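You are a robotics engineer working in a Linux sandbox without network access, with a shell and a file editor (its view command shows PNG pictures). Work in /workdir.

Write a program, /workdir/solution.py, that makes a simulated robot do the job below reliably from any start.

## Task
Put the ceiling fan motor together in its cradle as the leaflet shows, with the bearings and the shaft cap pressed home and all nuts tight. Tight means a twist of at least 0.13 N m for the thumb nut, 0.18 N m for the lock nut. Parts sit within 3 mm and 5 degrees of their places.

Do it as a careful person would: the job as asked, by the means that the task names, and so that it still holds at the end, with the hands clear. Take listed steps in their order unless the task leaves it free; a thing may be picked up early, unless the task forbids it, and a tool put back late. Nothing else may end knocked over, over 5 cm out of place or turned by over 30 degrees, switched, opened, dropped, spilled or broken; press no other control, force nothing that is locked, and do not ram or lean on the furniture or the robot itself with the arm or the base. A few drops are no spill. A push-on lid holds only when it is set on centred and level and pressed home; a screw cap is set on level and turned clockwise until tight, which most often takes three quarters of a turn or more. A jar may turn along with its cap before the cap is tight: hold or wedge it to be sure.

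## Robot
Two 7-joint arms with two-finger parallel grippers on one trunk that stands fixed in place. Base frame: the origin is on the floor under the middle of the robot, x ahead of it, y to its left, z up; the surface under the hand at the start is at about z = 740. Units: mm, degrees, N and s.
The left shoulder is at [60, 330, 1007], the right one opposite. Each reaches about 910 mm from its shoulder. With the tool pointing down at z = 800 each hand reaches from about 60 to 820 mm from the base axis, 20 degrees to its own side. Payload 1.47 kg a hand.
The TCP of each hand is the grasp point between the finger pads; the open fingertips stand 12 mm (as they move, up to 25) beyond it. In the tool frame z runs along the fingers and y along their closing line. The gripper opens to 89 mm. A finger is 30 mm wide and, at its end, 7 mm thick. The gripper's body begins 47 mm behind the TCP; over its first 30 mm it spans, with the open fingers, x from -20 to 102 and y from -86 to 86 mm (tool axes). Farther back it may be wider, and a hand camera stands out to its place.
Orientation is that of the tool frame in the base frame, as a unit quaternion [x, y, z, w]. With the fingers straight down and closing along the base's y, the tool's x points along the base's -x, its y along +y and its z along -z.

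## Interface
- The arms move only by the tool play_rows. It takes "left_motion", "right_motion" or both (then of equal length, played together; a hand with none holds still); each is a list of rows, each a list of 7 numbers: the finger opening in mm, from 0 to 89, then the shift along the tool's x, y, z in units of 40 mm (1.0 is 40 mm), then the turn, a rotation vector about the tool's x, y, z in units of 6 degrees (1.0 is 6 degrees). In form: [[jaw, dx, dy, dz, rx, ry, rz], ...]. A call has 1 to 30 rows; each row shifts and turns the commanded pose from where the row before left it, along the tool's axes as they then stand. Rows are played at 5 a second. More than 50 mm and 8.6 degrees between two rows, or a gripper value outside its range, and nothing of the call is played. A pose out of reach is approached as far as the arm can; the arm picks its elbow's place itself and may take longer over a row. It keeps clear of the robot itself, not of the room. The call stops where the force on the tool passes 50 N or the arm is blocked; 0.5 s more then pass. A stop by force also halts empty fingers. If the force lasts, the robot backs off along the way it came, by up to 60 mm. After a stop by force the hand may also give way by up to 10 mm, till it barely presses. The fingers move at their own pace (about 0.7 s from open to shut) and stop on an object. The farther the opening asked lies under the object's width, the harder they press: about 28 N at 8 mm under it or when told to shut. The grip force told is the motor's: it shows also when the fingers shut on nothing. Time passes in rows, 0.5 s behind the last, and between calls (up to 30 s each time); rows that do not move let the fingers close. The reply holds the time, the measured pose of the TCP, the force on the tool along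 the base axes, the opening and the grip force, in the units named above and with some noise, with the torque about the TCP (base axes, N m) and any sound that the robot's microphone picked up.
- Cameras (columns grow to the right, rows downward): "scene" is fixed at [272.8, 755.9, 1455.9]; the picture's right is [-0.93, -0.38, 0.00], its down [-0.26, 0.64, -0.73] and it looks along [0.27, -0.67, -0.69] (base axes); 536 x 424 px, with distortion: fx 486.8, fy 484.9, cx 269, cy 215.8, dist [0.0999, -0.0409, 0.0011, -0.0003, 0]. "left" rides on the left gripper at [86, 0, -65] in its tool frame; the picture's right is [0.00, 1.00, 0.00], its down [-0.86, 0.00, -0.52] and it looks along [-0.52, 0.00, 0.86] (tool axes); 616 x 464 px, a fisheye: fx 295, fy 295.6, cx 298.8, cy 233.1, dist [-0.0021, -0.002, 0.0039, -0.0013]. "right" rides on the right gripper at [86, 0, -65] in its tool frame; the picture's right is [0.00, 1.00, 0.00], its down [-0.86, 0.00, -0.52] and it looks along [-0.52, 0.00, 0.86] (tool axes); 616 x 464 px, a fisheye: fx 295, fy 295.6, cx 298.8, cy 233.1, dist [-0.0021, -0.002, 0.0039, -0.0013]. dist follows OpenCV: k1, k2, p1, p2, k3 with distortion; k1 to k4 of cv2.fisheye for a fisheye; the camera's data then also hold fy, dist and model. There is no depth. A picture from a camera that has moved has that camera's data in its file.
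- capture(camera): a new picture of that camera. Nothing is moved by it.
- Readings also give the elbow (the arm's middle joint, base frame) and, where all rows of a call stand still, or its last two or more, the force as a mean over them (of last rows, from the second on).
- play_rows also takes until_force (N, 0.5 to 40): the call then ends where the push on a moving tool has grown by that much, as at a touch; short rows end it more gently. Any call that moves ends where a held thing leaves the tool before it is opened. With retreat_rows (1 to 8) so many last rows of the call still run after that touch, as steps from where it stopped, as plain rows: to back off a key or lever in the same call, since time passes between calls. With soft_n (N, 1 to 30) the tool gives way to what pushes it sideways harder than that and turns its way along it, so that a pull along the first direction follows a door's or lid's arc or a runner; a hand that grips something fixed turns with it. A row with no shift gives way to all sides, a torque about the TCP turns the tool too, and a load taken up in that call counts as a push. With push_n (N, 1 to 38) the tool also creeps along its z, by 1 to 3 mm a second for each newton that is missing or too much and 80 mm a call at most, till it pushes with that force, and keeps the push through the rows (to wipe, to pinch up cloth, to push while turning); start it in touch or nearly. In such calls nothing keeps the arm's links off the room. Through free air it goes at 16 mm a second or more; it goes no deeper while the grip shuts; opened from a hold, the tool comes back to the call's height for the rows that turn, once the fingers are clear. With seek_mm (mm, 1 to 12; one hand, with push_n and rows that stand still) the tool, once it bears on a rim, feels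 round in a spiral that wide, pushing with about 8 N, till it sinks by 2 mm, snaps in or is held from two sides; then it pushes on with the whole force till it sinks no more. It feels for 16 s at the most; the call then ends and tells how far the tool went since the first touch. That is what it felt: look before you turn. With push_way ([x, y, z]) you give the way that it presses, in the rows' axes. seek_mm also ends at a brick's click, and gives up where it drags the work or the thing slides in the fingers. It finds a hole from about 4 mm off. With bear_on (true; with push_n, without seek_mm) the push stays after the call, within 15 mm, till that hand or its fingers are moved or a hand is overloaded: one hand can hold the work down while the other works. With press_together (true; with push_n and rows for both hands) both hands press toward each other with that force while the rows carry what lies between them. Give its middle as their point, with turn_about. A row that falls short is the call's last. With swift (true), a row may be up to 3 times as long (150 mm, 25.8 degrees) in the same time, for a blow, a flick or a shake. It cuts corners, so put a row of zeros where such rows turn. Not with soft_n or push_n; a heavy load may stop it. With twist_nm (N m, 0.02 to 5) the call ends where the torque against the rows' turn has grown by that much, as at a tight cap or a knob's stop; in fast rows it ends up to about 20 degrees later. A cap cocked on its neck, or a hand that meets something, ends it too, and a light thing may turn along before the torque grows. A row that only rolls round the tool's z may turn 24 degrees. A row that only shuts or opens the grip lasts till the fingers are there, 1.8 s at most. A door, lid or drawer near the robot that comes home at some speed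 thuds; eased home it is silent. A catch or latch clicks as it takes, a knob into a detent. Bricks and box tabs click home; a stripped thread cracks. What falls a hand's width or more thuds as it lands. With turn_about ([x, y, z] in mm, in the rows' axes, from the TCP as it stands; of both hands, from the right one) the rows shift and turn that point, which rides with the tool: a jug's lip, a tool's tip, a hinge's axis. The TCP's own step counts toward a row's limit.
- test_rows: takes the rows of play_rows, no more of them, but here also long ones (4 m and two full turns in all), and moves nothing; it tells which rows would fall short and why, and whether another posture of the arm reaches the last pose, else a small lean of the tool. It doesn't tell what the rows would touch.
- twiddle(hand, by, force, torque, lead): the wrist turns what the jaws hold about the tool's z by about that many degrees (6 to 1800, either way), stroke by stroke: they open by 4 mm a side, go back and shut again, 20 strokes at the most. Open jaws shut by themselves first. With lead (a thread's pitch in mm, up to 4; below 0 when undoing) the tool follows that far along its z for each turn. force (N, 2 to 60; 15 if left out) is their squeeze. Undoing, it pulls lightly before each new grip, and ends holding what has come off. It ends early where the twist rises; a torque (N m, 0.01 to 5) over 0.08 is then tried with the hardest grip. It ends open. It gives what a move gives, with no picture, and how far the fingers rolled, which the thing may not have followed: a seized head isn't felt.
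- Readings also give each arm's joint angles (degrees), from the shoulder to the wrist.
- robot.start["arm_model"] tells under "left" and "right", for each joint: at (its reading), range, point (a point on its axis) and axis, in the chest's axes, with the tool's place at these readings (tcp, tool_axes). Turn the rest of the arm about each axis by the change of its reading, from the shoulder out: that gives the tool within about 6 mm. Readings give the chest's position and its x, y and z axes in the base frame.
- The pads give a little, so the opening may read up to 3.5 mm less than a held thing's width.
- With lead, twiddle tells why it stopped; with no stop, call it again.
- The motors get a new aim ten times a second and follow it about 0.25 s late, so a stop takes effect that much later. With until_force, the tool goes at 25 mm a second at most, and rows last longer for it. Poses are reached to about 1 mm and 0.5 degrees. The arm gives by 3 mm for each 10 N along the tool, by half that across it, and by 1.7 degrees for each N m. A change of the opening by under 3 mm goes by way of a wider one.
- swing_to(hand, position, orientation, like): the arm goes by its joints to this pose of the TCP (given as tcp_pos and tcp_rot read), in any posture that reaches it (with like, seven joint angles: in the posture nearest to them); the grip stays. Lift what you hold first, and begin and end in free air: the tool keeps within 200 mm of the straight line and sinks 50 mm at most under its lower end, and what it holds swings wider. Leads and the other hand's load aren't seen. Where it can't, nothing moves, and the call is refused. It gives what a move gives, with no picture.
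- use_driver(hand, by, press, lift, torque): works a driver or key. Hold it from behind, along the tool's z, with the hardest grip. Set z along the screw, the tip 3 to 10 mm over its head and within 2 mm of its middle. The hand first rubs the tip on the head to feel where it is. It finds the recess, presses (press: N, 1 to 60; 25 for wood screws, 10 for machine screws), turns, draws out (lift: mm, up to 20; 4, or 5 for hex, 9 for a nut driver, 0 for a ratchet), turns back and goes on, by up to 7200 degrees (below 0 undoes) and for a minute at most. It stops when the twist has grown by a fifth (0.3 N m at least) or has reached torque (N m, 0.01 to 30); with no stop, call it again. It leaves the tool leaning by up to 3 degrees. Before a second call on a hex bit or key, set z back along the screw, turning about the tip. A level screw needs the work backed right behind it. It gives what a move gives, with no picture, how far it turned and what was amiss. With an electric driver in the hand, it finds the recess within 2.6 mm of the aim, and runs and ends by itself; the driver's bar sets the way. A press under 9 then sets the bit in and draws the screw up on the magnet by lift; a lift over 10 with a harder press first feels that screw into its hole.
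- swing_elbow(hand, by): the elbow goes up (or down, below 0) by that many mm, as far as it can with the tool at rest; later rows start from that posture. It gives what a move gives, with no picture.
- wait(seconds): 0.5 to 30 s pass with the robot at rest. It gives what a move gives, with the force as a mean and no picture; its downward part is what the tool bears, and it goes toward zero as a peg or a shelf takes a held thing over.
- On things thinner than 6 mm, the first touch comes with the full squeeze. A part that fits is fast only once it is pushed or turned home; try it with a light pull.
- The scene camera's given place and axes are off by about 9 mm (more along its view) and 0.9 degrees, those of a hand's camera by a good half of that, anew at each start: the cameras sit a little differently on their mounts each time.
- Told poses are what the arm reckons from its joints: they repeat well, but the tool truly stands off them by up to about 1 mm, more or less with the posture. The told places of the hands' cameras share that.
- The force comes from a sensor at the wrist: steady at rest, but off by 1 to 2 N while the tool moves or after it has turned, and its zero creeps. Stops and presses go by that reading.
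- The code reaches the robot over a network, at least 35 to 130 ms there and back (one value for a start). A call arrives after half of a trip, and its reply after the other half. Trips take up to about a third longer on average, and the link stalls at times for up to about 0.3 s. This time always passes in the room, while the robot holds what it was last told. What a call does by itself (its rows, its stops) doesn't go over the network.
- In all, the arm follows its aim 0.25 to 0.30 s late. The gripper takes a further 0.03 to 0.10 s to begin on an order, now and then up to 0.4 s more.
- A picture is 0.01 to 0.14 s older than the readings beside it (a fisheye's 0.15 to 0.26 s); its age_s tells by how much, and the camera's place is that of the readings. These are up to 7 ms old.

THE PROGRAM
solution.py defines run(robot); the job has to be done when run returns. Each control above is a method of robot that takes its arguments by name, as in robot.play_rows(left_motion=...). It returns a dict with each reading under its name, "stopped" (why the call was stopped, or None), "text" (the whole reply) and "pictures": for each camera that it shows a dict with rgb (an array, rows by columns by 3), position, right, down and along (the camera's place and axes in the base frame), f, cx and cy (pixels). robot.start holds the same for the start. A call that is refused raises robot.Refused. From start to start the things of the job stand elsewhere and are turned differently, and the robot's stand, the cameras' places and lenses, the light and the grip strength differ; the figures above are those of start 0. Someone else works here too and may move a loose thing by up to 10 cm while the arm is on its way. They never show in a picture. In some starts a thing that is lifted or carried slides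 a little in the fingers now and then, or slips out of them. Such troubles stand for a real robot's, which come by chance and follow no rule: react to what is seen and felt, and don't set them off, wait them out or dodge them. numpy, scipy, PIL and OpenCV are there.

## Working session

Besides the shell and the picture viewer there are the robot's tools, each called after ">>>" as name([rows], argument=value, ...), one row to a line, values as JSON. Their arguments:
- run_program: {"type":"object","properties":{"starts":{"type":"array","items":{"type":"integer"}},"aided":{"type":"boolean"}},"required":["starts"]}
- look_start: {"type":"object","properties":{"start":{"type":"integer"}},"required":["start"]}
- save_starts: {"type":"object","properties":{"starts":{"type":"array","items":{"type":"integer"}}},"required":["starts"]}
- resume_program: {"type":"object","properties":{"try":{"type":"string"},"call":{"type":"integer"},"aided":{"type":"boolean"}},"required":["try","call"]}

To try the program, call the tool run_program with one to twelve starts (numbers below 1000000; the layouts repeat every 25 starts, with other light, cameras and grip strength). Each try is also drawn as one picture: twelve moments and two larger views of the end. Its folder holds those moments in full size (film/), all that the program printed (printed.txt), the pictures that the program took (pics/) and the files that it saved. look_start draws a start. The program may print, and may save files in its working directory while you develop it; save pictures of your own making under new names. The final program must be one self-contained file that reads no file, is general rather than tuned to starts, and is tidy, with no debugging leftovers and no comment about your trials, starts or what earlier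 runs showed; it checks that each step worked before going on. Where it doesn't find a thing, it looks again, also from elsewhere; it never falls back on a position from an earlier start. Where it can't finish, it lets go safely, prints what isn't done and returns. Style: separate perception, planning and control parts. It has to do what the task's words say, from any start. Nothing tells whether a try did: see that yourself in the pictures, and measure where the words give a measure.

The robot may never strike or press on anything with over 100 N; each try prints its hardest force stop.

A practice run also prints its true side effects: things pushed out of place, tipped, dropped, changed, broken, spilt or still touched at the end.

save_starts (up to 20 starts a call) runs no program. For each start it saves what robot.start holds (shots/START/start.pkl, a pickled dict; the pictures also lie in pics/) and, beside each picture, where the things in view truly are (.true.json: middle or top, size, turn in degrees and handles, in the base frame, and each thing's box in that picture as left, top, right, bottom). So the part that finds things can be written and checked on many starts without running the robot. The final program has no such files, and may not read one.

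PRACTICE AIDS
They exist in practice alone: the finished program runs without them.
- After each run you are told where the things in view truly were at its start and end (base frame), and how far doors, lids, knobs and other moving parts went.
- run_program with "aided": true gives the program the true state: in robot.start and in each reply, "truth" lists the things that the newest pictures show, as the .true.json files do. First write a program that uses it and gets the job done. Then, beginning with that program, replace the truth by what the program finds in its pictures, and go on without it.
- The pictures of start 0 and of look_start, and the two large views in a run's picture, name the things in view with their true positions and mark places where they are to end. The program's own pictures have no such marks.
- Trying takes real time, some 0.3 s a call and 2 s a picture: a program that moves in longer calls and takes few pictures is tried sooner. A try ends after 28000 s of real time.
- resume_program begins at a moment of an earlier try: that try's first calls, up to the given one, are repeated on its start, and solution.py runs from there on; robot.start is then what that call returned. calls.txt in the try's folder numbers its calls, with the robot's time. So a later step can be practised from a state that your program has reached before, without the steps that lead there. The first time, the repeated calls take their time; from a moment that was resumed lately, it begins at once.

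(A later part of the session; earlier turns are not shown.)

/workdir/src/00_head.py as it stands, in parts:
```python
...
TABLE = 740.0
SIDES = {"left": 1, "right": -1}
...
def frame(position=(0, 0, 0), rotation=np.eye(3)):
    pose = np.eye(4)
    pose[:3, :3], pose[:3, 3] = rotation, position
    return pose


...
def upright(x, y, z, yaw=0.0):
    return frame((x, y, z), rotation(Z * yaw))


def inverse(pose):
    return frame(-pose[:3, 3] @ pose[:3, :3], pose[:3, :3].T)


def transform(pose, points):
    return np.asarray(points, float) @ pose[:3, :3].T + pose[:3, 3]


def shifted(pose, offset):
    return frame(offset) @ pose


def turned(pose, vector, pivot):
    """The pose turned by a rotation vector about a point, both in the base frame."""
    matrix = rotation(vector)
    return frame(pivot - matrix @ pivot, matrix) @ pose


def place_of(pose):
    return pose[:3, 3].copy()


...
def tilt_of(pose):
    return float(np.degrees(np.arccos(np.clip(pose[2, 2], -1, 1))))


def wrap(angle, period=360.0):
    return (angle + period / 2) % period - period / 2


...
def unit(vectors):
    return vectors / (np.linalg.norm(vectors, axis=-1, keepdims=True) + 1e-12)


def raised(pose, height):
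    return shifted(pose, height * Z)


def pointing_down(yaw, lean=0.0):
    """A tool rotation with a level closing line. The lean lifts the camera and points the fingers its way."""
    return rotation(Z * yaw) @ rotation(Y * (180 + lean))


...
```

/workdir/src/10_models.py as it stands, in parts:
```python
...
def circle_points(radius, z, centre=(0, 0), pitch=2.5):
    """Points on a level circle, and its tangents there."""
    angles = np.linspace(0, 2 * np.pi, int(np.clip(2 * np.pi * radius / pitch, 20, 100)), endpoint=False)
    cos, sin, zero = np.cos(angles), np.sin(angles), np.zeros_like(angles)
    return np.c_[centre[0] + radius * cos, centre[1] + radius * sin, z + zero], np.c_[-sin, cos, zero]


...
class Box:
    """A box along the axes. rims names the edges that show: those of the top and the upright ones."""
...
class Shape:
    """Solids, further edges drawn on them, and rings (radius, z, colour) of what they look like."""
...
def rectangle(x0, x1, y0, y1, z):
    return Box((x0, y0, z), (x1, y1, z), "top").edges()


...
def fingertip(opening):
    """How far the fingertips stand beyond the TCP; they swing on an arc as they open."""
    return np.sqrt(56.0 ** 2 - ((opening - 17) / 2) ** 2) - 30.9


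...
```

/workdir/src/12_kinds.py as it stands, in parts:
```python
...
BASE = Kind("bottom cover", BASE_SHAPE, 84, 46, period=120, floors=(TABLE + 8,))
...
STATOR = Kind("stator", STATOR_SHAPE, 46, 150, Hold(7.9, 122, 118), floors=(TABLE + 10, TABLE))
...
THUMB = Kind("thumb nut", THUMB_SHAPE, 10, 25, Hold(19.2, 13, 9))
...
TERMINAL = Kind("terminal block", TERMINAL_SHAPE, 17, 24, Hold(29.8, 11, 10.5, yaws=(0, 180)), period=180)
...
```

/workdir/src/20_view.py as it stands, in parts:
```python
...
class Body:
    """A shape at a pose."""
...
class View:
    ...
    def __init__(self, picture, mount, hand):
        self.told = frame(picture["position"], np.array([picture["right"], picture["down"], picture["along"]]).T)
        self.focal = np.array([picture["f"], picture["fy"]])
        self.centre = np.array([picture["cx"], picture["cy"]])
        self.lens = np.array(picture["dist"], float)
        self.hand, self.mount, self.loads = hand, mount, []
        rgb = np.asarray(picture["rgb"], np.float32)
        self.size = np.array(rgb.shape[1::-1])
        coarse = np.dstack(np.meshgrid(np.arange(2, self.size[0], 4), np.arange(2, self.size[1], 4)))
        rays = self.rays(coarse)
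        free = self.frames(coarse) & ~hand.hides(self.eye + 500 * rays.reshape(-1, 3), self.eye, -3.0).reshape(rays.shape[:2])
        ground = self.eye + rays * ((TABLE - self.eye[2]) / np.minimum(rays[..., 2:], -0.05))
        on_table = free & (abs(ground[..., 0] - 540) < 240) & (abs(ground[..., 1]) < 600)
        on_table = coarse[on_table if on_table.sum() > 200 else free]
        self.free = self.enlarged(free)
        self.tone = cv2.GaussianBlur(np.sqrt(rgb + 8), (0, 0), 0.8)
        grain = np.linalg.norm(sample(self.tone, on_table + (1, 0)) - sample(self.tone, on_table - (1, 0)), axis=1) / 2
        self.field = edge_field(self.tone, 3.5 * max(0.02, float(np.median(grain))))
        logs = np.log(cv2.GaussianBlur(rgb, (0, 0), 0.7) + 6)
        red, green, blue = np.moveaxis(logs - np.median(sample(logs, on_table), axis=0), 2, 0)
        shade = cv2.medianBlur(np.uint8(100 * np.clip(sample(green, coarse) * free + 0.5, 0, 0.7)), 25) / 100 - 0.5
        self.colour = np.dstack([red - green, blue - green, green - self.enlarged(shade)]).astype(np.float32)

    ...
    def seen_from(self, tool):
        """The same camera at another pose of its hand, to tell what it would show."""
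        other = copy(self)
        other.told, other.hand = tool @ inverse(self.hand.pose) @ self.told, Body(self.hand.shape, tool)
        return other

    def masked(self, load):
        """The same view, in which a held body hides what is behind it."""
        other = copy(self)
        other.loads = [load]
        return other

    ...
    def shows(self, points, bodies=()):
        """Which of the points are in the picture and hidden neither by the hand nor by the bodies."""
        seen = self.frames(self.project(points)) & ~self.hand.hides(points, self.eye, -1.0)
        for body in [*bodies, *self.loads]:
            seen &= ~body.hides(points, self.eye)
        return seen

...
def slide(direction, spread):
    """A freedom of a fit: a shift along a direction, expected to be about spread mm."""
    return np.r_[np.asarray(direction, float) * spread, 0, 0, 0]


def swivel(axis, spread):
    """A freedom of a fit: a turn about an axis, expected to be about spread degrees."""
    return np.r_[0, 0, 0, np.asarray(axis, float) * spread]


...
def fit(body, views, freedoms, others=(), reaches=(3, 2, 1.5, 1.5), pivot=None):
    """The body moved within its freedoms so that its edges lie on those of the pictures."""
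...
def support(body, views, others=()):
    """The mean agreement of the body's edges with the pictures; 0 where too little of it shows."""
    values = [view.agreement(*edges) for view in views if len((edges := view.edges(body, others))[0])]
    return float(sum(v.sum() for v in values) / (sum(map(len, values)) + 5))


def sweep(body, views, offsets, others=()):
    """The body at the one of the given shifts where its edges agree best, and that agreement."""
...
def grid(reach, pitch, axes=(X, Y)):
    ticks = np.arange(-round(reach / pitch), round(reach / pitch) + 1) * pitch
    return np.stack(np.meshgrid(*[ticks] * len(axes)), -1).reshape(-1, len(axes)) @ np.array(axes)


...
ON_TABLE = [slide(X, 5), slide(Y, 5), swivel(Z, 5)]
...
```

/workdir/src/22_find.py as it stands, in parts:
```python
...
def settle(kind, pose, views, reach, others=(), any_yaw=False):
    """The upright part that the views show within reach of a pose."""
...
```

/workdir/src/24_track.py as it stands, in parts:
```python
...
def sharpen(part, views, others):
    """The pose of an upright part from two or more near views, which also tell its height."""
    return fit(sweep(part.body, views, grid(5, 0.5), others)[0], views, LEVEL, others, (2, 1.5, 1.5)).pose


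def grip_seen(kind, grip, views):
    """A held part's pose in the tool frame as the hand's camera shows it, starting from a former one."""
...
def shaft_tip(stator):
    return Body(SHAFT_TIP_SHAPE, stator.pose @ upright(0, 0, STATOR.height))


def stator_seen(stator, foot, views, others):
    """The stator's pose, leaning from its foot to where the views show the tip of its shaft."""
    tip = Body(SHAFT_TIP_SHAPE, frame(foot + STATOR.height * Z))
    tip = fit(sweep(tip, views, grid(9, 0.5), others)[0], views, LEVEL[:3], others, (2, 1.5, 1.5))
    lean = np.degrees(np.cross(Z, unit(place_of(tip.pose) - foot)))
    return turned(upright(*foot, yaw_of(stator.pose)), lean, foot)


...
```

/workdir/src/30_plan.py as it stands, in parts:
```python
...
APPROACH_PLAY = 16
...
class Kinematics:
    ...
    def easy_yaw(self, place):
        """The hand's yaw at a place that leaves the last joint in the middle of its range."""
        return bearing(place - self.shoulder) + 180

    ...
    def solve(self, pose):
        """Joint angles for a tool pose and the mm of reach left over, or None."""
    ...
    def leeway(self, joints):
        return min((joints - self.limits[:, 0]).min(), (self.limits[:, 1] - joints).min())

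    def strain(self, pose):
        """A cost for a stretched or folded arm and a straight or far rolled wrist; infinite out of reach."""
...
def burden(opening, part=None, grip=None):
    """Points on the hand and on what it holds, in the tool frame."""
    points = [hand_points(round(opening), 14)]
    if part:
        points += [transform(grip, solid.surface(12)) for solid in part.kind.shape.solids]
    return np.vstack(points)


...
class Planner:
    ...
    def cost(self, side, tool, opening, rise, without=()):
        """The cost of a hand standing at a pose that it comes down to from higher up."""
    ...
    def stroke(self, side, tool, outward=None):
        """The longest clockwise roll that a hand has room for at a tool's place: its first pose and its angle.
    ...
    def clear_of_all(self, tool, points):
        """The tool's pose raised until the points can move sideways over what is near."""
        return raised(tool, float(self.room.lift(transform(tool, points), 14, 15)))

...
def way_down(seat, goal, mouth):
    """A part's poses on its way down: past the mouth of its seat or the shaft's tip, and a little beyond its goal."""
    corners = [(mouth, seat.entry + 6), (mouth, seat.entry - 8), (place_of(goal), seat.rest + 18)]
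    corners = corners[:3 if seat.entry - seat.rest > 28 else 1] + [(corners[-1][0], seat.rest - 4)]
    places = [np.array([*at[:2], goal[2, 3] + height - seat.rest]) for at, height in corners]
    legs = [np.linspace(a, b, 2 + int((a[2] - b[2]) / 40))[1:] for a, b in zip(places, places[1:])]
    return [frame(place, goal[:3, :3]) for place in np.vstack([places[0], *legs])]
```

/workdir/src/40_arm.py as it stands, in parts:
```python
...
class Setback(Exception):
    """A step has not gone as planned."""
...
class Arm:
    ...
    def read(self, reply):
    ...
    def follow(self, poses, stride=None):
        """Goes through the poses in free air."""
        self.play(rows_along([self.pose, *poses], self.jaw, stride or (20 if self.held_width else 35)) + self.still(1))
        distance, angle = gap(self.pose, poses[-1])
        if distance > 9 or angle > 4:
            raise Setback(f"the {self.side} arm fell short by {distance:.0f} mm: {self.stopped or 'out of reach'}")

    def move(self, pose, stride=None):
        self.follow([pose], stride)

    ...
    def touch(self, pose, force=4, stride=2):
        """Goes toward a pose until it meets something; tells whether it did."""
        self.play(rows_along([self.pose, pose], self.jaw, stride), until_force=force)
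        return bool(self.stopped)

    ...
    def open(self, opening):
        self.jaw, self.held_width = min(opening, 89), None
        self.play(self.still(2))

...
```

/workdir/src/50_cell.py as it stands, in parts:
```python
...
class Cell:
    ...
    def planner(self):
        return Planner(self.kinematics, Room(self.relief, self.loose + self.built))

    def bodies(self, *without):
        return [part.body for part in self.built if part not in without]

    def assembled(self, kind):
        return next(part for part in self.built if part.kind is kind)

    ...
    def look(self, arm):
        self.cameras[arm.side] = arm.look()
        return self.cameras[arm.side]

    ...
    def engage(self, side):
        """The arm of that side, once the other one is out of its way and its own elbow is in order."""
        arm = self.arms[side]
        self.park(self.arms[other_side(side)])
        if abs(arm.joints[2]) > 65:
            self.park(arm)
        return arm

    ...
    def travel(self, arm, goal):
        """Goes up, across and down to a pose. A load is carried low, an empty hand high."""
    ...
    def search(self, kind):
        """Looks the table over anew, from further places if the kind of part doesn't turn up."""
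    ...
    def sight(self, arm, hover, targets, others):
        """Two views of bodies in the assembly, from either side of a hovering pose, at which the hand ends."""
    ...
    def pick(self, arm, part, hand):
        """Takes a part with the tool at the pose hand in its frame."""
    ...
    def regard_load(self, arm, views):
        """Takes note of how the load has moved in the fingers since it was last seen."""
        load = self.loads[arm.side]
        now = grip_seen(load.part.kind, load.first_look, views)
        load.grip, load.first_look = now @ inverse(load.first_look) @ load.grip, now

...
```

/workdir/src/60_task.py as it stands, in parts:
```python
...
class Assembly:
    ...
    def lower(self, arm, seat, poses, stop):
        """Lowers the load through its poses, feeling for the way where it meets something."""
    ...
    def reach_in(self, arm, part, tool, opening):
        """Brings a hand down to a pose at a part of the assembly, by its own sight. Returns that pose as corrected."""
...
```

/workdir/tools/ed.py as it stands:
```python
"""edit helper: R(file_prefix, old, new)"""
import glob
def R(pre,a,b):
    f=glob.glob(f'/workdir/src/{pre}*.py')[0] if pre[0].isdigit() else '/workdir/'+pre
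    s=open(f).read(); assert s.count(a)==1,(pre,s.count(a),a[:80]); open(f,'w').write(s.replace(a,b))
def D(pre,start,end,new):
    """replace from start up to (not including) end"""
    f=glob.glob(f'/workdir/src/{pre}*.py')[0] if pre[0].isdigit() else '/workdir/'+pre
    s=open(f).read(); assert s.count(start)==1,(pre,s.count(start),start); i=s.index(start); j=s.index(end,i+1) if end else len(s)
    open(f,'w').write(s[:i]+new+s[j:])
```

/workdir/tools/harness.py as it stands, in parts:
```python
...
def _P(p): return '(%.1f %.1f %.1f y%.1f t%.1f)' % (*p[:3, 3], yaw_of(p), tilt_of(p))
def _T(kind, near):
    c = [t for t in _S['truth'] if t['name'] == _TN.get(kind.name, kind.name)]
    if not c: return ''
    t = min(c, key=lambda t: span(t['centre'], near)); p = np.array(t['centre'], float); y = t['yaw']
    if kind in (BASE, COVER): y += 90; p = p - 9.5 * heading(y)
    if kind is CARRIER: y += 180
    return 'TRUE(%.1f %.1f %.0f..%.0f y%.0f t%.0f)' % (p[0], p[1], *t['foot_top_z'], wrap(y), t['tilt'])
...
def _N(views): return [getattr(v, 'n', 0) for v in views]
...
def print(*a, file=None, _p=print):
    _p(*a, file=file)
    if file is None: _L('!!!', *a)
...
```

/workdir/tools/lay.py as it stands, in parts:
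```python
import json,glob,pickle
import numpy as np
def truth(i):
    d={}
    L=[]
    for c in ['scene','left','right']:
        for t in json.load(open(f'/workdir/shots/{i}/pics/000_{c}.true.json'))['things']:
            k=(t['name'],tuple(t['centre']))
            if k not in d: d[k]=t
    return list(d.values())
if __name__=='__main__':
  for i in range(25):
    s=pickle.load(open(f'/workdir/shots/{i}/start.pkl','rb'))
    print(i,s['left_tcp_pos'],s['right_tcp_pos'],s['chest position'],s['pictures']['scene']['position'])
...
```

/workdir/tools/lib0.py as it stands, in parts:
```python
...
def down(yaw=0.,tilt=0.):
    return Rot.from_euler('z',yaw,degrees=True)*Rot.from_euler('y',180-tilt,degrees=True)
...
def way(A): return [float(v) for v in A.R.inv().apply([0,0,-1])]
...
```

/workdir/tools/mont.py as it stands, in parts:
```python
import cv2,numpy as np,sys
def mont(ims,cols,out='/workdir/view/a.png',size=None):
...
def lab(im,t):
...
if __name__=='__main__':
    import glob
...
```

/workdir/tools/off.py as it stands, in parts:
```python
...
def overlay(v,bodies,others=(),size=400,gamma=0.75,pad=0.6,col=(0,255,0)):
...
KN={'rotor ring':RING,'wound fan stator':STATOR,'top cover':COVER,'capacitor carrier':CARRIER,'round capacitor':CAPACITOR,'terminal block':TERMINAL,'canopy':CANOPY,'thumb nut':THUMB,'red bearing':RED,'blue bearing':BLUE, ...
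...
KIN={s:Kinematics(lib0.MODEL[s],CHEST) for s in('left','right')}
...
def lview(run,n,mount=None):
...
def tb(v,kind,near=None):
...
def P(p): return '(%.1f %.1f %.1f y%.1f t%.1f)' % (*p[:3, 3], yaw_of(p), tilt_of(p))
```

```bash
cd /workdir && sed -n 132,172p src/30_plan.py; cat tools/build.py; cat /tmp/t17.py | head -40
```

```text
        self.kinematics, self.room = kinematics, room

    def cost(self, side, tool, opening, rise, without=()):
        """The cost of a hand standing at a pose that it comes down to from higher up."""
        arm = self.kinematics[side]
        across = -tool[1, 3] * SIDES[side]
        if across > 210:
            return np.inf
        strain = arm.strain(raised(tool, rise)) + max(0, across - 60) / 100
        if strain < np.inf and span(place_of(tool), arm.shoulder) < 500:
            strain += arm.strain(tool)
        return strain + (self.room.crowding(tool, opening, without) if strain < np.inf else 0)

    def transfers(self, part, goal, stop, leans):
        """The ways to take a part to a goal pose with one hand, the best first. It is let go at the height stop."""
        kind, ways = part.kind, []
        hold, release = kind.hold, raised(goal, stop - goal[2, 3] + 2)
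        hover = float(self.room.lift(transform(release, burden(0, part, np.eye(4))[len(burden(0)):]), 10, 22, [part]))
        turns = np.arange(0, 360, kind.period) if kind.period else YAWS
        for side in self.kinematics:
            for lean in leans:
                hands = [grip_on(hold, yaw, lean) for yaw in hold.yaws or YAWS]
                if kind.hold.aside:
                    hands += [shifted(hand, -2 * hold.aside * hand[:3, 1]) for hand in hands]
                endings = {}
                for index, hand in enumerate(hands):
                    start = self.cost(side, part.pose @ hand, hold.width + APPROACH_PLAY, LOOK_RISE + 8, [part])
                    for turn in turns if start < np.inf else ():
                        key = (index >= len(YAWS), round(hand_yaw(hand) + turn) % 360)
                        tool = release @ upright(0, 0, 0, turn) @ hand
                        if key not in endings:
                            endings[key] = self.cost(side, tool, hold.width + RELEASE_PLAY, hover, [part])
                        rolled = abs(self.kinematics[side].roll(tool) - self.kinematics[side].roll(part.pose @ hand))
                        cost = start + endings[key] + rolled / 200 + lean / (6 if hold.aside else 20)
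                        if cost < np.inf:
                            ways.append(Transfer(side, hand, turn, cost))
        return sorted(ways, key=lambda way: way.cost)

    def open_places(self, part):
        """Poses on the table where a part would stand in the clear and within easy reach, the best first."""
        spots = table_cells(((420, 701), (-400, 401)), 20).reshape(-1, 3) + TABLE * Z
"""build.py [final] [stop=N] [resume=RUN:STEP]"""
import sys,glob,zlib,base64,pickle
o=dict(a.split('=') for a in sys.argv[1:] if '=' in a)
s=''.join(open(f).read() for f in sorted(glob.glob('/workdir/src/[0-9]*.py')))
if 'final' not in sys.argv:
    R=''
    if 'resume' in o:
        run,step=o['resume'].split(':'); b=open(glob.glob(f'/workdir/runs/{run}*/state{step}.pkl')[0],'rb').read(); R=base64.b64encode(zlib.compress(b)).decode(); print('resume at call',pickle.loads(b)['n'])
    s+='\n_STOP=%d\n_RESUME=%r\n'%(int(o.get('stop',99)),R)+open('/workdir/tools/harness.py').read()
compile(s,'solution.py','exec'); open('/workdir/solution.py','w').write(s); print(len(s.split('\n')),'lines')
"""offline planning check on all layouts with the true parts (no relief)"""
import sys; sys.path.insert(0,'/workdir/tools')
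from off import *
rel=Relief([],[]); rel.heights[:]=0; xs=150+5*np.arange(len(rel.heights)); rel.heights[xs>795]=np.clip((xs[xs>795]-795)*2.4+20,0,300)[:,None]
for n in range(25):
    T=truth(n); parts=[Part(KN[t['name']],true_body(t).pose) for t in T]
    base=([p for p in parts if p.kind is BASE]+[Part(BASE,upright(582,70,748))])[0]; r=copy(rel); r.heights=rel.heights.copy(); r.widened={}
    ys=-700+5*np.arange(r.heights.shape[1]); r.heights[:,(ys<base.place[1]-170)|(ys>base.place[1]+150)]=0
    loose=[p for p in parts if p is not base]; built=[base]; out=[]
    for seat in SEATS:
        if seat.kind not in (BLUE,COVER) and 'all' not in sys.argv:
            c=[p for p in loose if p.kind is seat.kind]
            if c: p=c[0]; loose.remove(p); p.pose=seat_pose(seat,[b for b in built if b.kind is seat.on][0].pose,seat.rest); built.append(p)
            if seat.kind is THUMB: break
            continue
        pl=Planner(KIN,Room(r,loose+built)); goal=seat_pose(seat,[b for b in built if b.kind is seat.on][0].pose,seat.rest)
        ch=sorted([(w,p) for p in loose if p.kind is seat.kind for w in pl.transfers(p,goal,TABLE+seat.stop,seat.kind.hold.leans)],key=lambda c:c[0].cost)
        if not ch: out.append('NONE '+seat.kind.name); built.append(Part(seat.kind,goal)); continue
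        w,p=ch[0]; loose.remove(p); pl=Planner(KIN,Room(r,loose+built)); grip=inverse(w.hand); pts=burden(seat.kind.hold.width,p,grip)
        hover=pl.clear_of_all(seat_pose(seat,[b for b in built if b.kind is seat.on][0].pose,seat.entry)@upright(0,0,0,w.turn)@w.hand,pts)
        ro=pl.route(w.side,raised(p.pose@w.hand,20),hover,pts,TABLE+20)
        out.append('%s %s c%.1f y%.0f>%.0f %s'%(seat.kind.name[:5],w.side[0],w.cost,hand_yaw(p.pose@w.hand),hand_yaw(hover),'' if ro else 'NOROUTE')); p.pose=goal; built.append(p)
    print(n,' | '.join(out))
```

```bash
cd /workdir && cp -r src /tmp/src_027 && cat > /tmp/e1.py <<'E'
import sys; sys.path.insert(0,'/workdir/tools')
from ed import R,D
# in-hand fit
D('24','def grip_seen','def shaft_tip','''def grip_seen(kind, grip, view):
    """A held part's pose in the tool frame as the hand's camera shows it, and how well. A slide has to be evident."""
    tool = view.hand.pose
    closing, pivot = tool[:3, 1], transform(tool, (0, 0, fingertip(kind.hold.width) - 4))
    freedoms = [slide(Z, 3), slide(np.cross(closing, Z), 0.3), slide(closing, 0.3), swivel(closing, 2)]
    sideways, body = grid(2.4, 0.3, (closing,)), Body(kind.shape, tool @ grip)
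    stayed, slid = (fit(sweep(body, [view], offsets)[0], [view], freedoms, pivot=pivot)
                    for offsets in (sideways, (sideways + grid(9, 0.4, (Z,))[:, None]).reshape(-1, 3)))
    body = slid if support(slid, [view]) > support(stayed, [view]) + 0.06 else stayed
    return inverse(tool) @ body.pose, support(body, [view])


''')
R('50','''        part.pose = fit(part.body, [view], ON_TABLE, others).pose
''','''        part.pose = fit(sweep(part.body, [view], grid(2.7, 0.3), others)[0], [view], ON_TABLE, others).pose
''')
R('50','grip_seen(kind, grip, [view]), part.pose)','grip_seen(kind, grip, view)[0], part.pose)')
D('50','    def regard_load','    def release','''    def regard_load(self, arm):
        """Takes note of how the load has moved in the fingers since it was last seen."""
        load = self.loads[arm.side]
        now, match = grip_seen(load.part.kind, load.last_look, self.look(arm))
        if match < 0.22:
            raise Setback("it has shifted in the fingers")
        load.grip, load.last_look = now @ inverse(load.last_look) @ load.grip, now

''')
R('50','how that first looked','how that last looked')
R('50','    first_look: np.ndarray','    last_look: np.ndarray')
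R('50','''        arm.touch(raised(tool, -4))
''','''        arm.touch(raised(tool, -12))
''')
# survey exit
R('50','''        arm.follow([raised(arm.pose, max(home[2, 3] - arm.pose[2, 3], 0)), home])
''','''        homeward = unit((place_of(home) - place_of(arm.pose)) * (1, 1, 0)) + self.kinematics[side].inward(arm.pose)
        arm.follow([shifted(arm.pose, max(home[2, 3] - arm.pose[2, 3], 0) * (Z + homeward / 2)), home])
''')
R('50','''            inward = unit((kinematics.shoulder - centre) * (1, 1, 0))
''','''            inward = kinematics.inward(frame(centre))
''')
R('50','''if kinematics.strain(pose) < np.inf][:1]''','''if kinematics.strain(raised(pose, 30)) < np.inf][:1]''')
# reach
R('30','''    def roll(self, pose):
''','''    def inward(self, pose):
        return unit((self.shoulder - place_of(pose)) * (1, 1, 0))

    def roll(self, pose):
''')
D('30','    def strain','class Room','''    def strain(self, pose, reserve=7):
        """A cost for a stretched or folded arm and a straight or far rolled wrist; infinite out of reach."""
        joints, spare = self.solve(pose) or (None, 0)
        if spare < reserve or self.leeway(joints) < 7:
            return np.inf
        excesses = np.maximum([35 - spare, joints[3] - 145, 25 - joints[5]], 0)
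        return excesses @ excesses / 400 + (joints[6] / 150) ** 4

    def eased(self, pose):
        """A pose in free air, leaning a little if the arm would have to stretch for it."""
        axis = np.cross(Z, self.inward(pose))
        leaning = (turned(pose, axis * angle, place_of(pose)) for angle in (0, 1.5, 3, 5))
        return next((other for other in leaning if (self.solve(other) or (None, 0))[1] > 7), pose)


''')
D('30','    def stroke','    def brakes','''    def stroke(self, side, tool, outward=None):
        """The longest clockwise roll that a hand has room for at a tool's place: its first pose, its angle and its cost.

        If a bearing is given, the camera keeps to that side.
        """
        arm, place = self.kinematics[side], place_of(tool)
        yaws = arm.easy_yaw(place) + np.arange(-150, 151, 10)
        if outward is not None:
            yaws = yaws[abs(wrap(yaws + 180 - outward)) <= 70]
        yaws = [yaw for yaw in yaws if arm.strain(frame(place, pointing_down(yaw)), 2) < np.inf]
        run = max(np.split(yaws, np.flatnonzero(np.diff(yaws) > 11) + 1), key=len)[-23:]
        if len(run) < 6:
            return tool, 0, np.inf
        first, angle = frame(place, pointing_down(run[-1])), run[-1] - run[0]
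        return first, angle, arm.strain(first, 2) + 200 / angle

''')
R('30','''        for poses in sorted(routes, key=route_cost):
            if all(self.kinematics[side].solve(pose) for pose in poses[::2] + poses[-1:]):
                return poses
        return None
''','''        for poses in sorted(routes, key=route_cost):
            if all(arm.solve(arm.eased(pose)) for pose in poses[::-2]):
                return [arm.eased(pose) for pose in poses]
        return None
''')
R('30','''        middle = (place_of(start) + place_of(goal)) / 2
''','''        arm, middle = self.kinematics[side], (place_of(start) + place_of(goal)) / 2
''')
R('30','''(middle + self.kinematics[side].shoulder * 0.4)''','''(middle + arm.shoulder * 0.4)''')
R('50','''        arm.move(self.planner.clear_of_all(arm.pose, self.burden(arm)), 15)
''','''        arm.move(self.kinematics[arm.side].eased(self.planner.clear_of_all(arm.pose, self.burden(arm))), 15)
''')
R('60','''        arm.open(opening)
        self.cell.travel(arm, raised(tool, 30))
''','''        eased = self.cell.kinematics[arm.side].eased
        arm.open(opening)
        self.cell.travel(arm, eased(raised(tool, 30)))
''')
R('60','arm.settle(raised(tool, 25))','arm.settle(eased(raised(tool, 25)))')
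R('60','''        side = max(SIDES, key=lambda side: strokes[side][1] - 25 * (side in cell.parked))
        first, angle = strokes[side]
''','''        side = min(SIDES, key=lambda side: strokes[side][2] + 0.3 * (side in cell.parked))
        first, angle, _ = strokes[side]
''')
R('60','''        first, angle = cell.planner.stroke(arm.side, stance)
''','''        first, angle, _ = cell.planner.stroke(arm.side, stance)
''')
R('60','''        roll = self.cell.kinematics[arm.side].roll
        arm.jaw = kind.hold.width + 8
''','''        roll = self.cell.kinematics[arm.side].roll
        arm.jaw = kind.hold.width + 8
''')
R('60','''        arm.settle(pose, tolerance=0.8)

''','''        arm.settle(pose, tolerance=0.8)
        if np.linalg.norm(arm.force) > 12:
            raise Setback("the hand is caught on something")

''')
R('60','''        arm = cell.engage(side)
        first = self.reach_in(arm, nut, first, THUMB.hold.width + 10)
''','''        if not angle:
            raise Setback("no hand can turn it")
        arm = cell.engage(side)
        first = self.reach_in(arm, nut, first, THUMB.hold.width + 10)
''')
# look before fetching
R('60','''        cell.pick(arm, part, way.hand)
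        arm.sounds.clear()
        if not any(self.insert(arm, seat, way.turn) for _ in range(3)):
            raise Setback("it does not go into its seat")
''','''        arm.open(seat.kind.hold.width + APPROACH_PLAY)
        descent = self.sound_out(arm, seat, part, way)
        cell.pick(arm, part, way.hand)
        arm.sounds.clear()
        fresh_looks = (self.sound_out(arm, seat, part, way) for _ in range(2))
        if not any(self.insert(arm, *way_in) for way_in in chain([descent], fresh_looks)):
            raise Setback("it does not go into its seat")
''')
R('00','from itertools import product','from itertools import chain, product')
D('60','    def insert','    def lower','''    def sound_out(self, arm, seat, part, way):
        """Looks at a seat from where the hand holds the part over it, and lays out the way down."""
        cell, spin = self.cell, upright(0, 0, 0, way.turn)
        reference = cell.assembled(BASE if seat.on is STATOR else seat.on)
        points = burden(arm.opening, part, inverse(way.hand))
        hover = cell.planner.clear_of_all(self.goal(seat, seat.entry) @ spin @ way.hand, points)
        cell.travel(arm, hover)
        targets = [reference.body] + ([shaft_tip(cell.assembled(STATOR))] if seat.over_shaft else [])
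        views = cell.sight(arm, hover, targets, cell.bodies())
        seen = sharpen(reference, views, cell.bodies(reference))
        level = seen[2, 3] - reference.pose[2, 3]
        reference.pose, reference.witness, mouth = raised(seen, -level), arm.side, None
        if seat.over_shaft:
            stator = cell.assembled(STATOR)
            foot = place_of(seen) + (stator.place[2] - reference.place[2]) * Z
            stator.pose = raised(stator_seen(stator, foot, views, cell.bodies(stator)), -level)
            mouth = place_of(shaft_tip(stator).pose)
        goal = raised(self.goal(seat, seat.rest), level) @ spin
        return Descent(seat, hover, way_down(seat, goal, place_of(goal) if mouth is None else mouth), TABLE + seat.stop + level)

    def insert(self, arm, descent):
        """Carries the load to its seat and lowers it into it; tells whether it got there."""
        self.cell.travel(arm, descent.hover)
        self.cell.regard_load(arm)
        return self.lower(arm, descent.seat, descent.poses, descent.stop)

''')
R('60','self.insert(arm, *way_in) for way_in in chain([descent], fresh_looks)','self.insert(arm, way_in) for way_in in chain([descent], fresh_looks)')
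R('60','''class Assembly:
''','''@dataclass
class Descent:
    """The way into a seat: the tool's pose over it, the part's poses from there on, and the level it has to get under."""
    seat: Seat
    hover: np.ndarray
    poses: list
    stop: float


class Assembly:
''')
R('50','''            views.append(self.look(arm))
            back = [above]
        arm.follow([*back, hover])
        return views
''','''            views.append(self.look(arm).masked(held(arm.pose)))
            back = [above]
        arm.follow([*back, hover])
        return views
''')
R('50','''        def worth(tool):
            view = camera.seen_from(tool)
            held = [Body(load.part.kind.shape, tool @ load.grip)] if load else []
            hiding = [[body for body in others + held if body.shape is not target.shape] for target in targets]
''','''        def held(tool):
            return [Body(load.part.kind.shape, tool @ load.grip)] if load else []

        def worth(tool):
            view = camera.seen_from(tool).masked(held(tool))
            hiding = [[body for body in others if body.shape is not target.shape] for target in targets]
''')
D('20','    def masked','    def project','''    def masked(self, loads):
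        """The same view, in which held bodies hide what is behind them."""
        other = copy(self)
        other.loads = loads
        return other

''')
R('tools/harness.py','''lambda r, k, g, v: '%s %s was %s now %s s%.2f %s' % (k.name, _N(v), _P(v[-1].hand.pose @ g), _P(v[-1].hand.pose @ r), support(Body(k.shape, v[-1].hand.pose @ r), v[-1:]), _T(k, v[-1].hand.pose[:3, 3])))''',
'''lambda r, k, g, v: '%s %s was %s now %s s%.2f %s' % (k.name, _N([v]), _P(v.hand.pose @ g), _P(v.hand.pose @ r[0]), r[1], _T(k, v.hand.pose[:3, 3])))''')
E
python3 /tmp/e1.py && python3 tools/build.py && cat > /tmp/a3.py <<'E'
exec(open('/workdir/tools/off.py').read())
K={k.name:k for k in KN.values()}
k=KIN['left']; p=frame((707,20,856),pointing_down(180)); e=k.eased(p); print(P(e),k.solve(p)[1],k.solve(e)[1], e[:3,2])
import collections
d=collections.defaultdict(list)
for run in sorted(glob.glob('/workdir/runs/027_*')):
    run=run.split('/')[-1]
    for l in open(f'/workdir/runs/{run}/log.txt'):
        m=re.search(r'grip_seen (.*?) \[(\d+)(?:, (\d+))?\] was \((\S+) (\S+) (\S+) y(\S+)',l)
        if not m: continue
        k=K[m.group(1)]; v=lview(run,int(m.group(2)))
        if not m.group(3):
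            pose=upright(*map(float,m.group(4,5,6,7))); b=fit(sweep(Body(k.shape,pose),[v],grid(2.7,0.3))[0],[v],ON_TABLE)
            grip=inverse(v.hand.pose)@b.pose; first,s0=grip_seen(k,grip,v)
        else:
            for v in (v,lview(run,int(m.group(3)))):
                now,s=grip_seen(k,first,v); g=now@inverse(first)@grip; w=v.hand.pose@g; w0=v.hand.pose@grip
                t=tb(v,k,place_of(w)); d[k.name].append('%+.1f/%+.0f/%.0f/%.2f'%(w[2,3]-w0[2,3], w[2,3]-t.pose[2,3] if t else 99,tilt_of(w),s))
for k in d: print(k,' '.join(d[k][::2]), 'min', min(x[-4:] for x in d[k]))
E
python3 /tmp/a3.py
```

```text
2016 lines
(707.0 20.0 856.0 y0.0 t177.0) 0.421461922178878 13.576079614776063 [ 0.05 -0.02 -1.  ]
red bearing -0.8/+0/0/0.55 -0.5/-0/1/0.52 +1.1/+1/1/0.61 -1.0/-1/0/0.58 +0.5/+1/0/0.56 +0.4/+1/1/0.55 -0.4/-0/0/0.69 +0.6/+2/1/0.60 min 0.52
rotor ring -1.1/+1/0/0.56 -3.0/-2/0/0.61 -7.3/-1/2/0.52 -0.8/-0/0/0.55 -1.0/+1/0/0.59 -1.6/+2/0/0.50 -1.1/+1/0/0.57 -0.2/+0/0/0.57 min 0.48
stator +0.0/+1/1/0.54 +0.2/+0/0/0.48 -1.4/-1/1/0.48 -0.3/+0/0/0.52 -0.2/+1/0/0.55 -0.0/+1/1/0.55 +0.2/-0/0/0.52 -0.0/+1/1/0.53 min 0.48
blue bearing +0.0/+0/1/0.54 -0.4/-1/1/0.59 +1.4/+1/2/0.59 -0.8/-2/0/0.61 -0.6/-1/1/0.59 -0.0/-0/1/0.60 -0.5/-1/1/0.58 +1.1/+1/1/0.60 min 0.54
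top cover -0.2/+1/0/0.64 +0.1/+1/1/0.57 -0.0/+1/0/0.64 -0.2/+0/1/0.63 -0.1/+1/0/0.54 +0.1/+1/1/0.61 +0.3/+1/1/0.55 -0.0/+1/1/0.60 min 0.54
thumb nut -0.2/+0/1/0.58 +0.6/+1/0/0.54 -0.2/-1/1/0.53 +0.1/+0/1/0.61 +0.1/+1/1/0.55 +0.3/+0/0/0.65 +0.5/+1/0/0.47 +0.3/+1/0/0.52 -0.4/-1/0/0.54 +0.2/+0/1/0.61 -0.4/+0/1/0.54 +0.1/-0/1/0.50 -0.9/+0/1/0.61 +0.3/+1/0/0.08 -0.2/+1/1/0.57 +0.3/+1/1/0.55 -0.1/-0/0/0.53 -0.3/+0/1/0.62 +0.5/+1/0/0.55 +0.3/+0/0/0.48 -0.0/-0/1/0.50 +0.6/+1/1/0.51 min 0.08
carrier +0.3/+1/0/0.51 +0.2/+1/0/0.48 +0.2/+0/0/0.56 -0.4/-0/0/0.48 -0.2/+1/0/0.56 +0.1/+1/0/0.47 min 0.47
lock nut -0.1/+0/0/0.43 +0.3/+0/1/0.56 +0.1/+0/0/0.41 -0.4/-0/0/0.69 -1.0/-1/1/0.39 -0.5/-0/1/0.60 min 0.39
terminal block +0.5/-0/2/0.56 +0.1/-1/0/0.57 -1.1/-0/3/0.56 -3.6/-4/1/0.45 +0.2/+0/3/0.49 +0.1/-1/3/0.55 min 0.45
capacitor +0.1/+1/0/0.64 +0.6/+0/1/0.55 +0.5/+1/0/0.52 -0.1/-1/2/0.83 +0.6/+1/0/0.56 +0.4/+0/1/0.60 min 0.52
canopy -0.5/-2/1/0.52 -0.3/-2/1/0.63 +0.3/-1/0/0.54 +0.3/-1/1/0.54 -0.1/-1/0/0.56 +0.4/-0/0/0.56 min 0.50
shaft cap +0.6/+1/0/0.55 -0.1/-1/1/0.50 +0.3/+1/0/0.55 -0.2/-1/0/0.56 -0.0/-0/0/0.47 +0.2/-0/0/0.51 min 0.47
```

```bash
cd /workdir && grep 'grip_seen terminal' runs/027_*/log.txt | cut -c1-200 | grep 's0.44' ; cat > /tmp/a4.py <<'E'
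exec(open('/workdir/tools/off.py').read())
K={k.name:k for k in KN.values()}
ims=[]
for run in ('027_start216','027_start204','027_start203','027_start212'):
    for l in open(f'/workdir/runs/{run}/log.txt'):
        m=re.search(r'grip_seen (.*?) \[(\d+)(?:, (\d+))?\] was \((\S+) (\S+) (\S+) y(\S+)',l)
        if not m: continue
        k=K[m.group(1)]
        if k not in (THUMB,TERMINAL): continue
        v=lview(run,int(m.group(2)))
        if not m.group(3):
            pose=upright(*map(float,m.group(4,5,6,7))); b=fit(sweep(Body(k.shape,pose),[v],grid(2.7,0.3))[0],[v],ON_TABLE)
            grip=inverse(v.hand.pose)@b.pose; first,s0=grip_seen(k,grip,v); v0=v; b0=b
        else:
            now,s=grip_seen(k,first,v)
            if s<0.46:
                print(run,k.name,P(b0.pose),support(b0,[v0]),s0,s,grip[:3,3],first[:3,3],now[:3,3])
                ims+=[lab(overlay(v0,[b0],size=380,pad=.9),run),lab(overlay(v,[Body(k.shape,v.hand.pose@now)],size=380,pad=.9),v.n)]
mont(ims,4)
E
python3 /tmp/a4.py
```

```text
runs/027_start212/log.txt: 862 1467.9 grip_seen terminal block [858, 861] was (611.8 132.0 893.9 y90.7 t0.1) now (611.7 131.6 890.5 y90.7 t1.3) s0.44 TRUE(612.0 131.0 895..919 y-89 t1)
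027_start212 terminal block (758.7 58.7 739.6 y-151.2 t0.0) 0.3799579778589952 0.3892081299692422 0.450243824918268 [-14.12  -0.4   36.77] [-14.08   0.49  36.95] [-15.47  -1.01  40.28]
```

View /workdir/view/a.png

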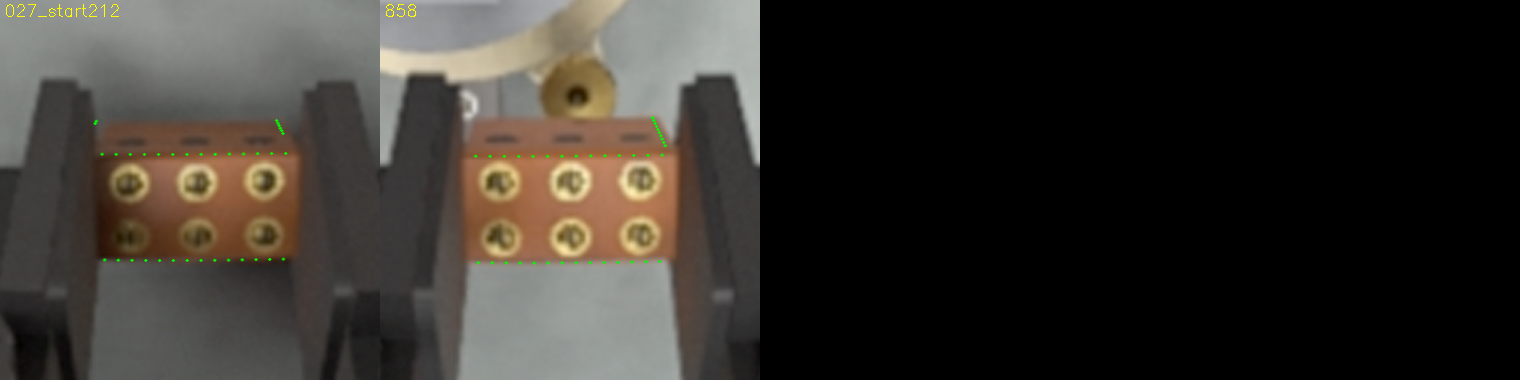

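```bash
cd /workdir && python3 - <<'E'
import sys; sys.path.insert(0,'/workdir/tools')
from ed import R,D
R('10','''TERMINAL_SHAPE = Shape(Box((-8, -15, 0), (8, 15, 24)), paint=[(6, 24, "orange")])''','''TERMINAL_SHAPE = Shape(
    Box((-8, -15, 0), (8, 15, 24)), marks=[circle_points(3, 24, at)[::2] for at in product((-4, 4), (-10, 0, 10))],
    paint=[(6, 24, "orange")])'''.replace('[::2]',''))
E
sed -i "s/for run in ('027_start216','027_start204','027_start203','027_start212')/for run in ('027_start200','027_start213','027_start215','027_start212','027_start224')/; s/if s<0.46:/if s<0.46 or k is TERMINAL:/" /tmp/a4.py && python3 /tmp/a4.py
```

```text
027_start200 terminal block (709.9 -245.8 739.4 y93.7 t0.0) 0.29053627874495946 0.2962569848013026 0.35162944580720223 [-0.2   0.56 35.8 ] [ 0.1   0.56 36.07] [ 0.13  0.47 35.82]
027_start213 thumb nut (395.3 -86.0 740.8 y-0.0 t0.0) 0.6322095632897959 0.6437463013136875 0.07926029184175483 [ 0.45 -0.02 37.9 ] [ 0.69 -0.03 37.95] [ 0.68  1.07 37.6 ]
027_start213 terminal block (704.4 -84.8 739.6 y-63.8 t0.0) 0.3437945720694293 0.3659026596543934 0.24472035204743436 [-1.66  0.03 35.9 ] [-1.21  0.02 36.48] [-0.97  0.93 37.05]
027_start215 terminal block (438.5 -107.8 739.4 y-88.6 t0.0) 0.3370985662041844 0.33816775670356547 0.3571492624367156 [-1.19  0.09 35.59] [-0.85  0.13 35.68] [-0.79  0.15 36.12]
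027_start212 terminal block (759.3 57.2 739.6 y-151.0 t0.0) 0.5558514479501282 0.5776828364983547 0.6822228765758737 [-14.3    1.15  36.68] [-14.67   1.13  37.56] [-16.83   0.23  41.15]
```

View /workdir/view/a.png

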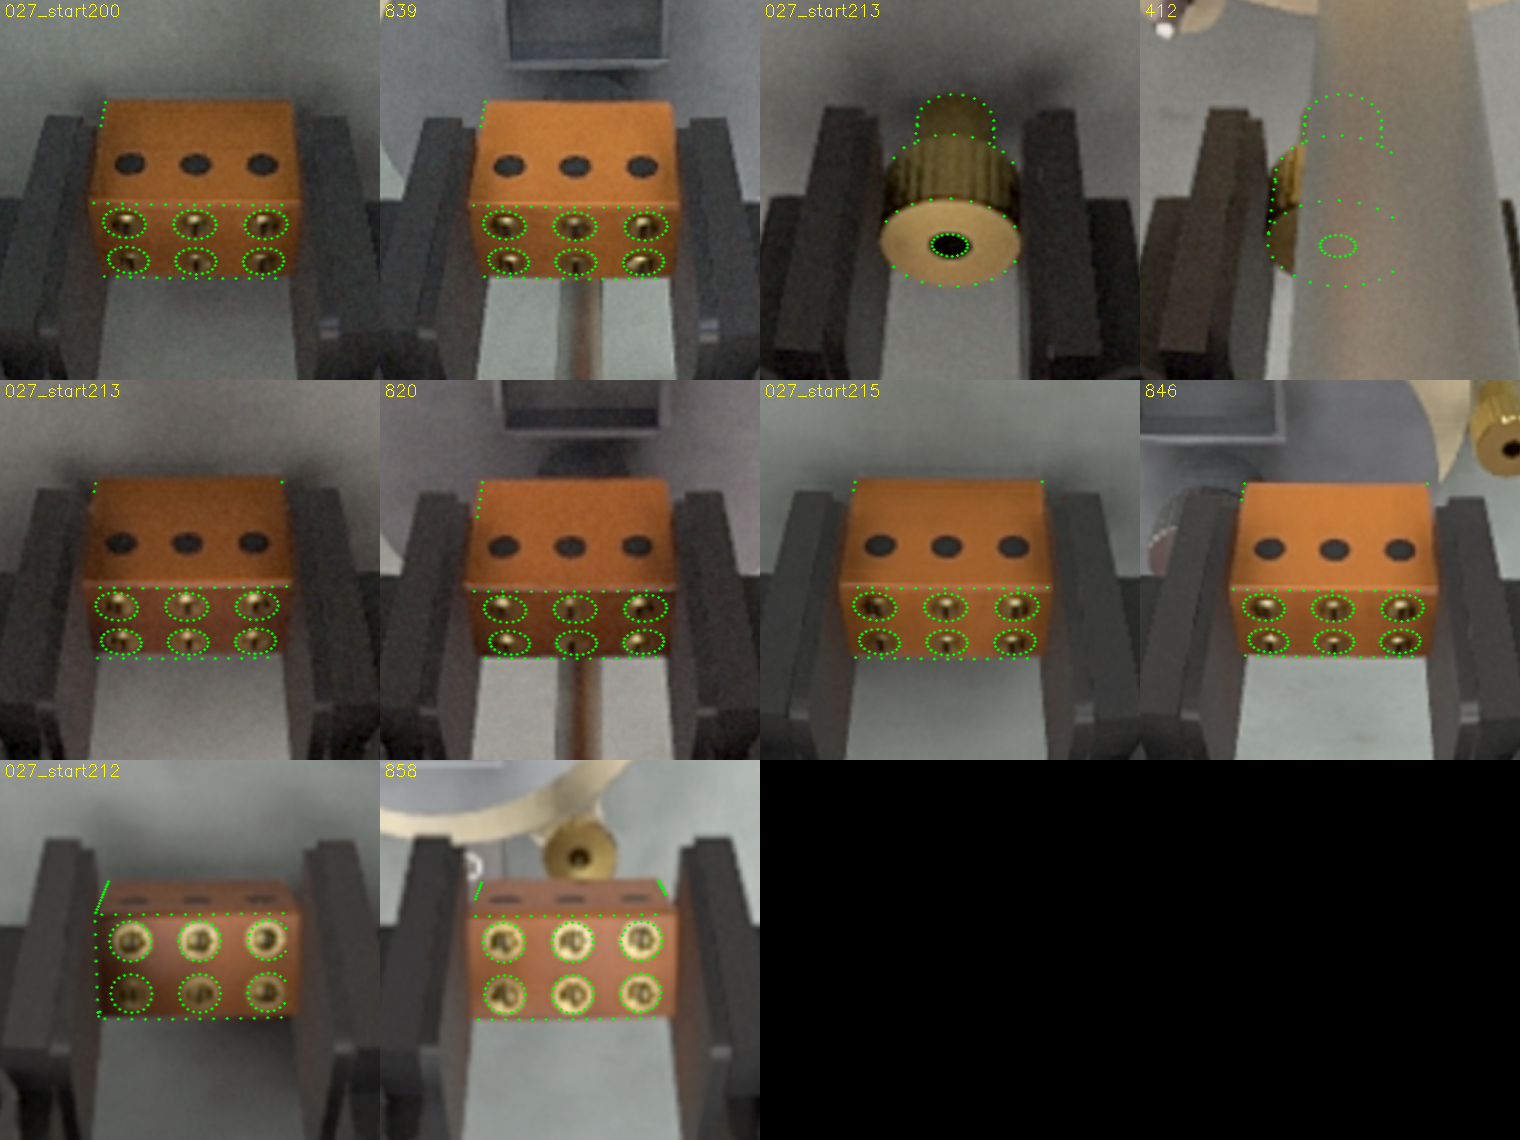

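```bash
cd /workdir && python3 - <<'E'
import sys; sys.path.insert(0,'/workdir/tools')
from ed import R,D
D('10','TERMINAL_SHAPE = ','CAPACITOR_SHAPE','''TERMINAL_SHAPE = Shape(Box((-8, -15, 0), (8, 15, 24)), marks=rectangle(-8, 8, -15, 15, 0.2), paint=[(6, 24, "orange")])
''')
R('50','''grip_seen(load.part.kind, load.last_look, self.look(arm))''','''grip_seen(load.part.kind, load.last_look, self.look(arm).masked(self.bodies()))''')
R('20','in which held bodies hide','in which further bodies hide')
E
sed -i 's/\bloads = loads\b/screens = screens/; s/def masked(self, loads)/def masked(self, screens)/; s/self.hand, self.mount, self.loads = /self.hand, self.mount, self.screens = /; s/\*bodies, \*self.loads/*bodies, *self.screens/' src/20_view.py; grep -n 'screens' src/20_view.py; python3 /tmp/a4.py; cat /tmp/t16.py; grep -h 'find_parts' runs/027_*/log.txt | grep -o 'terminal block [0-9,-]* m[0-9.]*' | sort -k4 | head -4
```

```text
49:        self.hand, self.mount, self.screens = hand, mount, []
84:    def masked(self, screens):
87:        other.screens = screens
111:        for body in [*bodies, *self.screens]:
027_start200 terminal block (710.1 -245.7 739.4 y94.1 t0.0) 0.4452855909794771 0.5476826547055952 0.5171882851655055 [-0.02  0.77 35.8 ] [-0.44  0.73 36.1 ] [-0.06  0.71 35.41]
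027_start213 thumb nut (395.3 -86.0 740.8 y-0.0 t0.0) 0.6322095632897959 0.6437463013136875 0.07926029184175483 [ 0.45 -0.02 37.9 ] [ 0.69 -0.03 37.95] [ 0.68  1.07 37.6 ]
027_start213 terminal block (703.9 -83.7 739.6 y-65.7 t0.0) 0.5247752098923553 0.5477378822331936 0.47202487511236585 [-0.45  0.07 35.9 ] [-0.77  0.06 35.92] [-0.2   0.1  35.57]
027_start215 terminal block (438.4 -107.9 739.4 y-89.7 t0.0) 0.5021290386784323 0.5372798905004509 0.5873879812445656 [-1.3   0.08 35.59] [-1.11  0.06 35.58] [-1.21  0.06 36.17]
027_start212 terminal block (759.4 57.1 739.6 y-151.4 t0.0) 0.4743170383648294 0.4949815250646437 0.46321732151334455 [-14.22   1.36  36.73] [-14.52   1.33  36.96] [-15.69   0.66  40.56]
import sys; sys.path.insert(0,'/workdir/tools')
from off import *
import resource
run=sys.argv[1]; d,L=looks(run); N=int(sys.argv[2])
M={s:np.eye(4) for s in SIDES}
views={s:[lview(run,n,M[s]) for n,l in L.items() if l['side']==s and n<N] for s in SIDES}
t=time.process_time()
base=max([b for s in SIDES for b in find_parts(views[s][:4],[BASE],least=.18)],key=lambda p:p.merit)
for s in SIDES: base.pose=calibrate(views[s][4:],[base.body],30)[0].pose; print(s,place_of(M[s]),rotation_vector(M[s]),time.process_time()-t)
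ev=views['left']+views['right']
marks=find_parts(ev,[RED,RING,BLUE,COVER,CARRIER,CANOPY],[base]); print(time.process_time()-t)
for rep in range(2):
  for s in SIDES: base.pose=calibrate(views[s],[p.body for p in [base,*marks]],9)[0].pose; print(s,place_of(M[s]),rotation_vector(M[s]),time.process_time()-t)
loose=find_parts(ev,[s.kind for s in SEATS],[base]); print(time.process_time()-t)
for p in loose:
    T=[tb(v,p.kind,p.place) for v in ev]; T=min([x for x in T if x],key=lambda b:span(place_of(b.pose),p.place)); print(p.kind.name,'%.2f'%p.merit,p.place-place_of(T.pose),end='; ')
print(resource.getrusage(0).ru_maxrss/1024)
terminal block 669,-59 m0.31
terminal block 669,-59 m0.33
terminal block 482,-11 m0.35
terminal block 482,-12 m0.36
```

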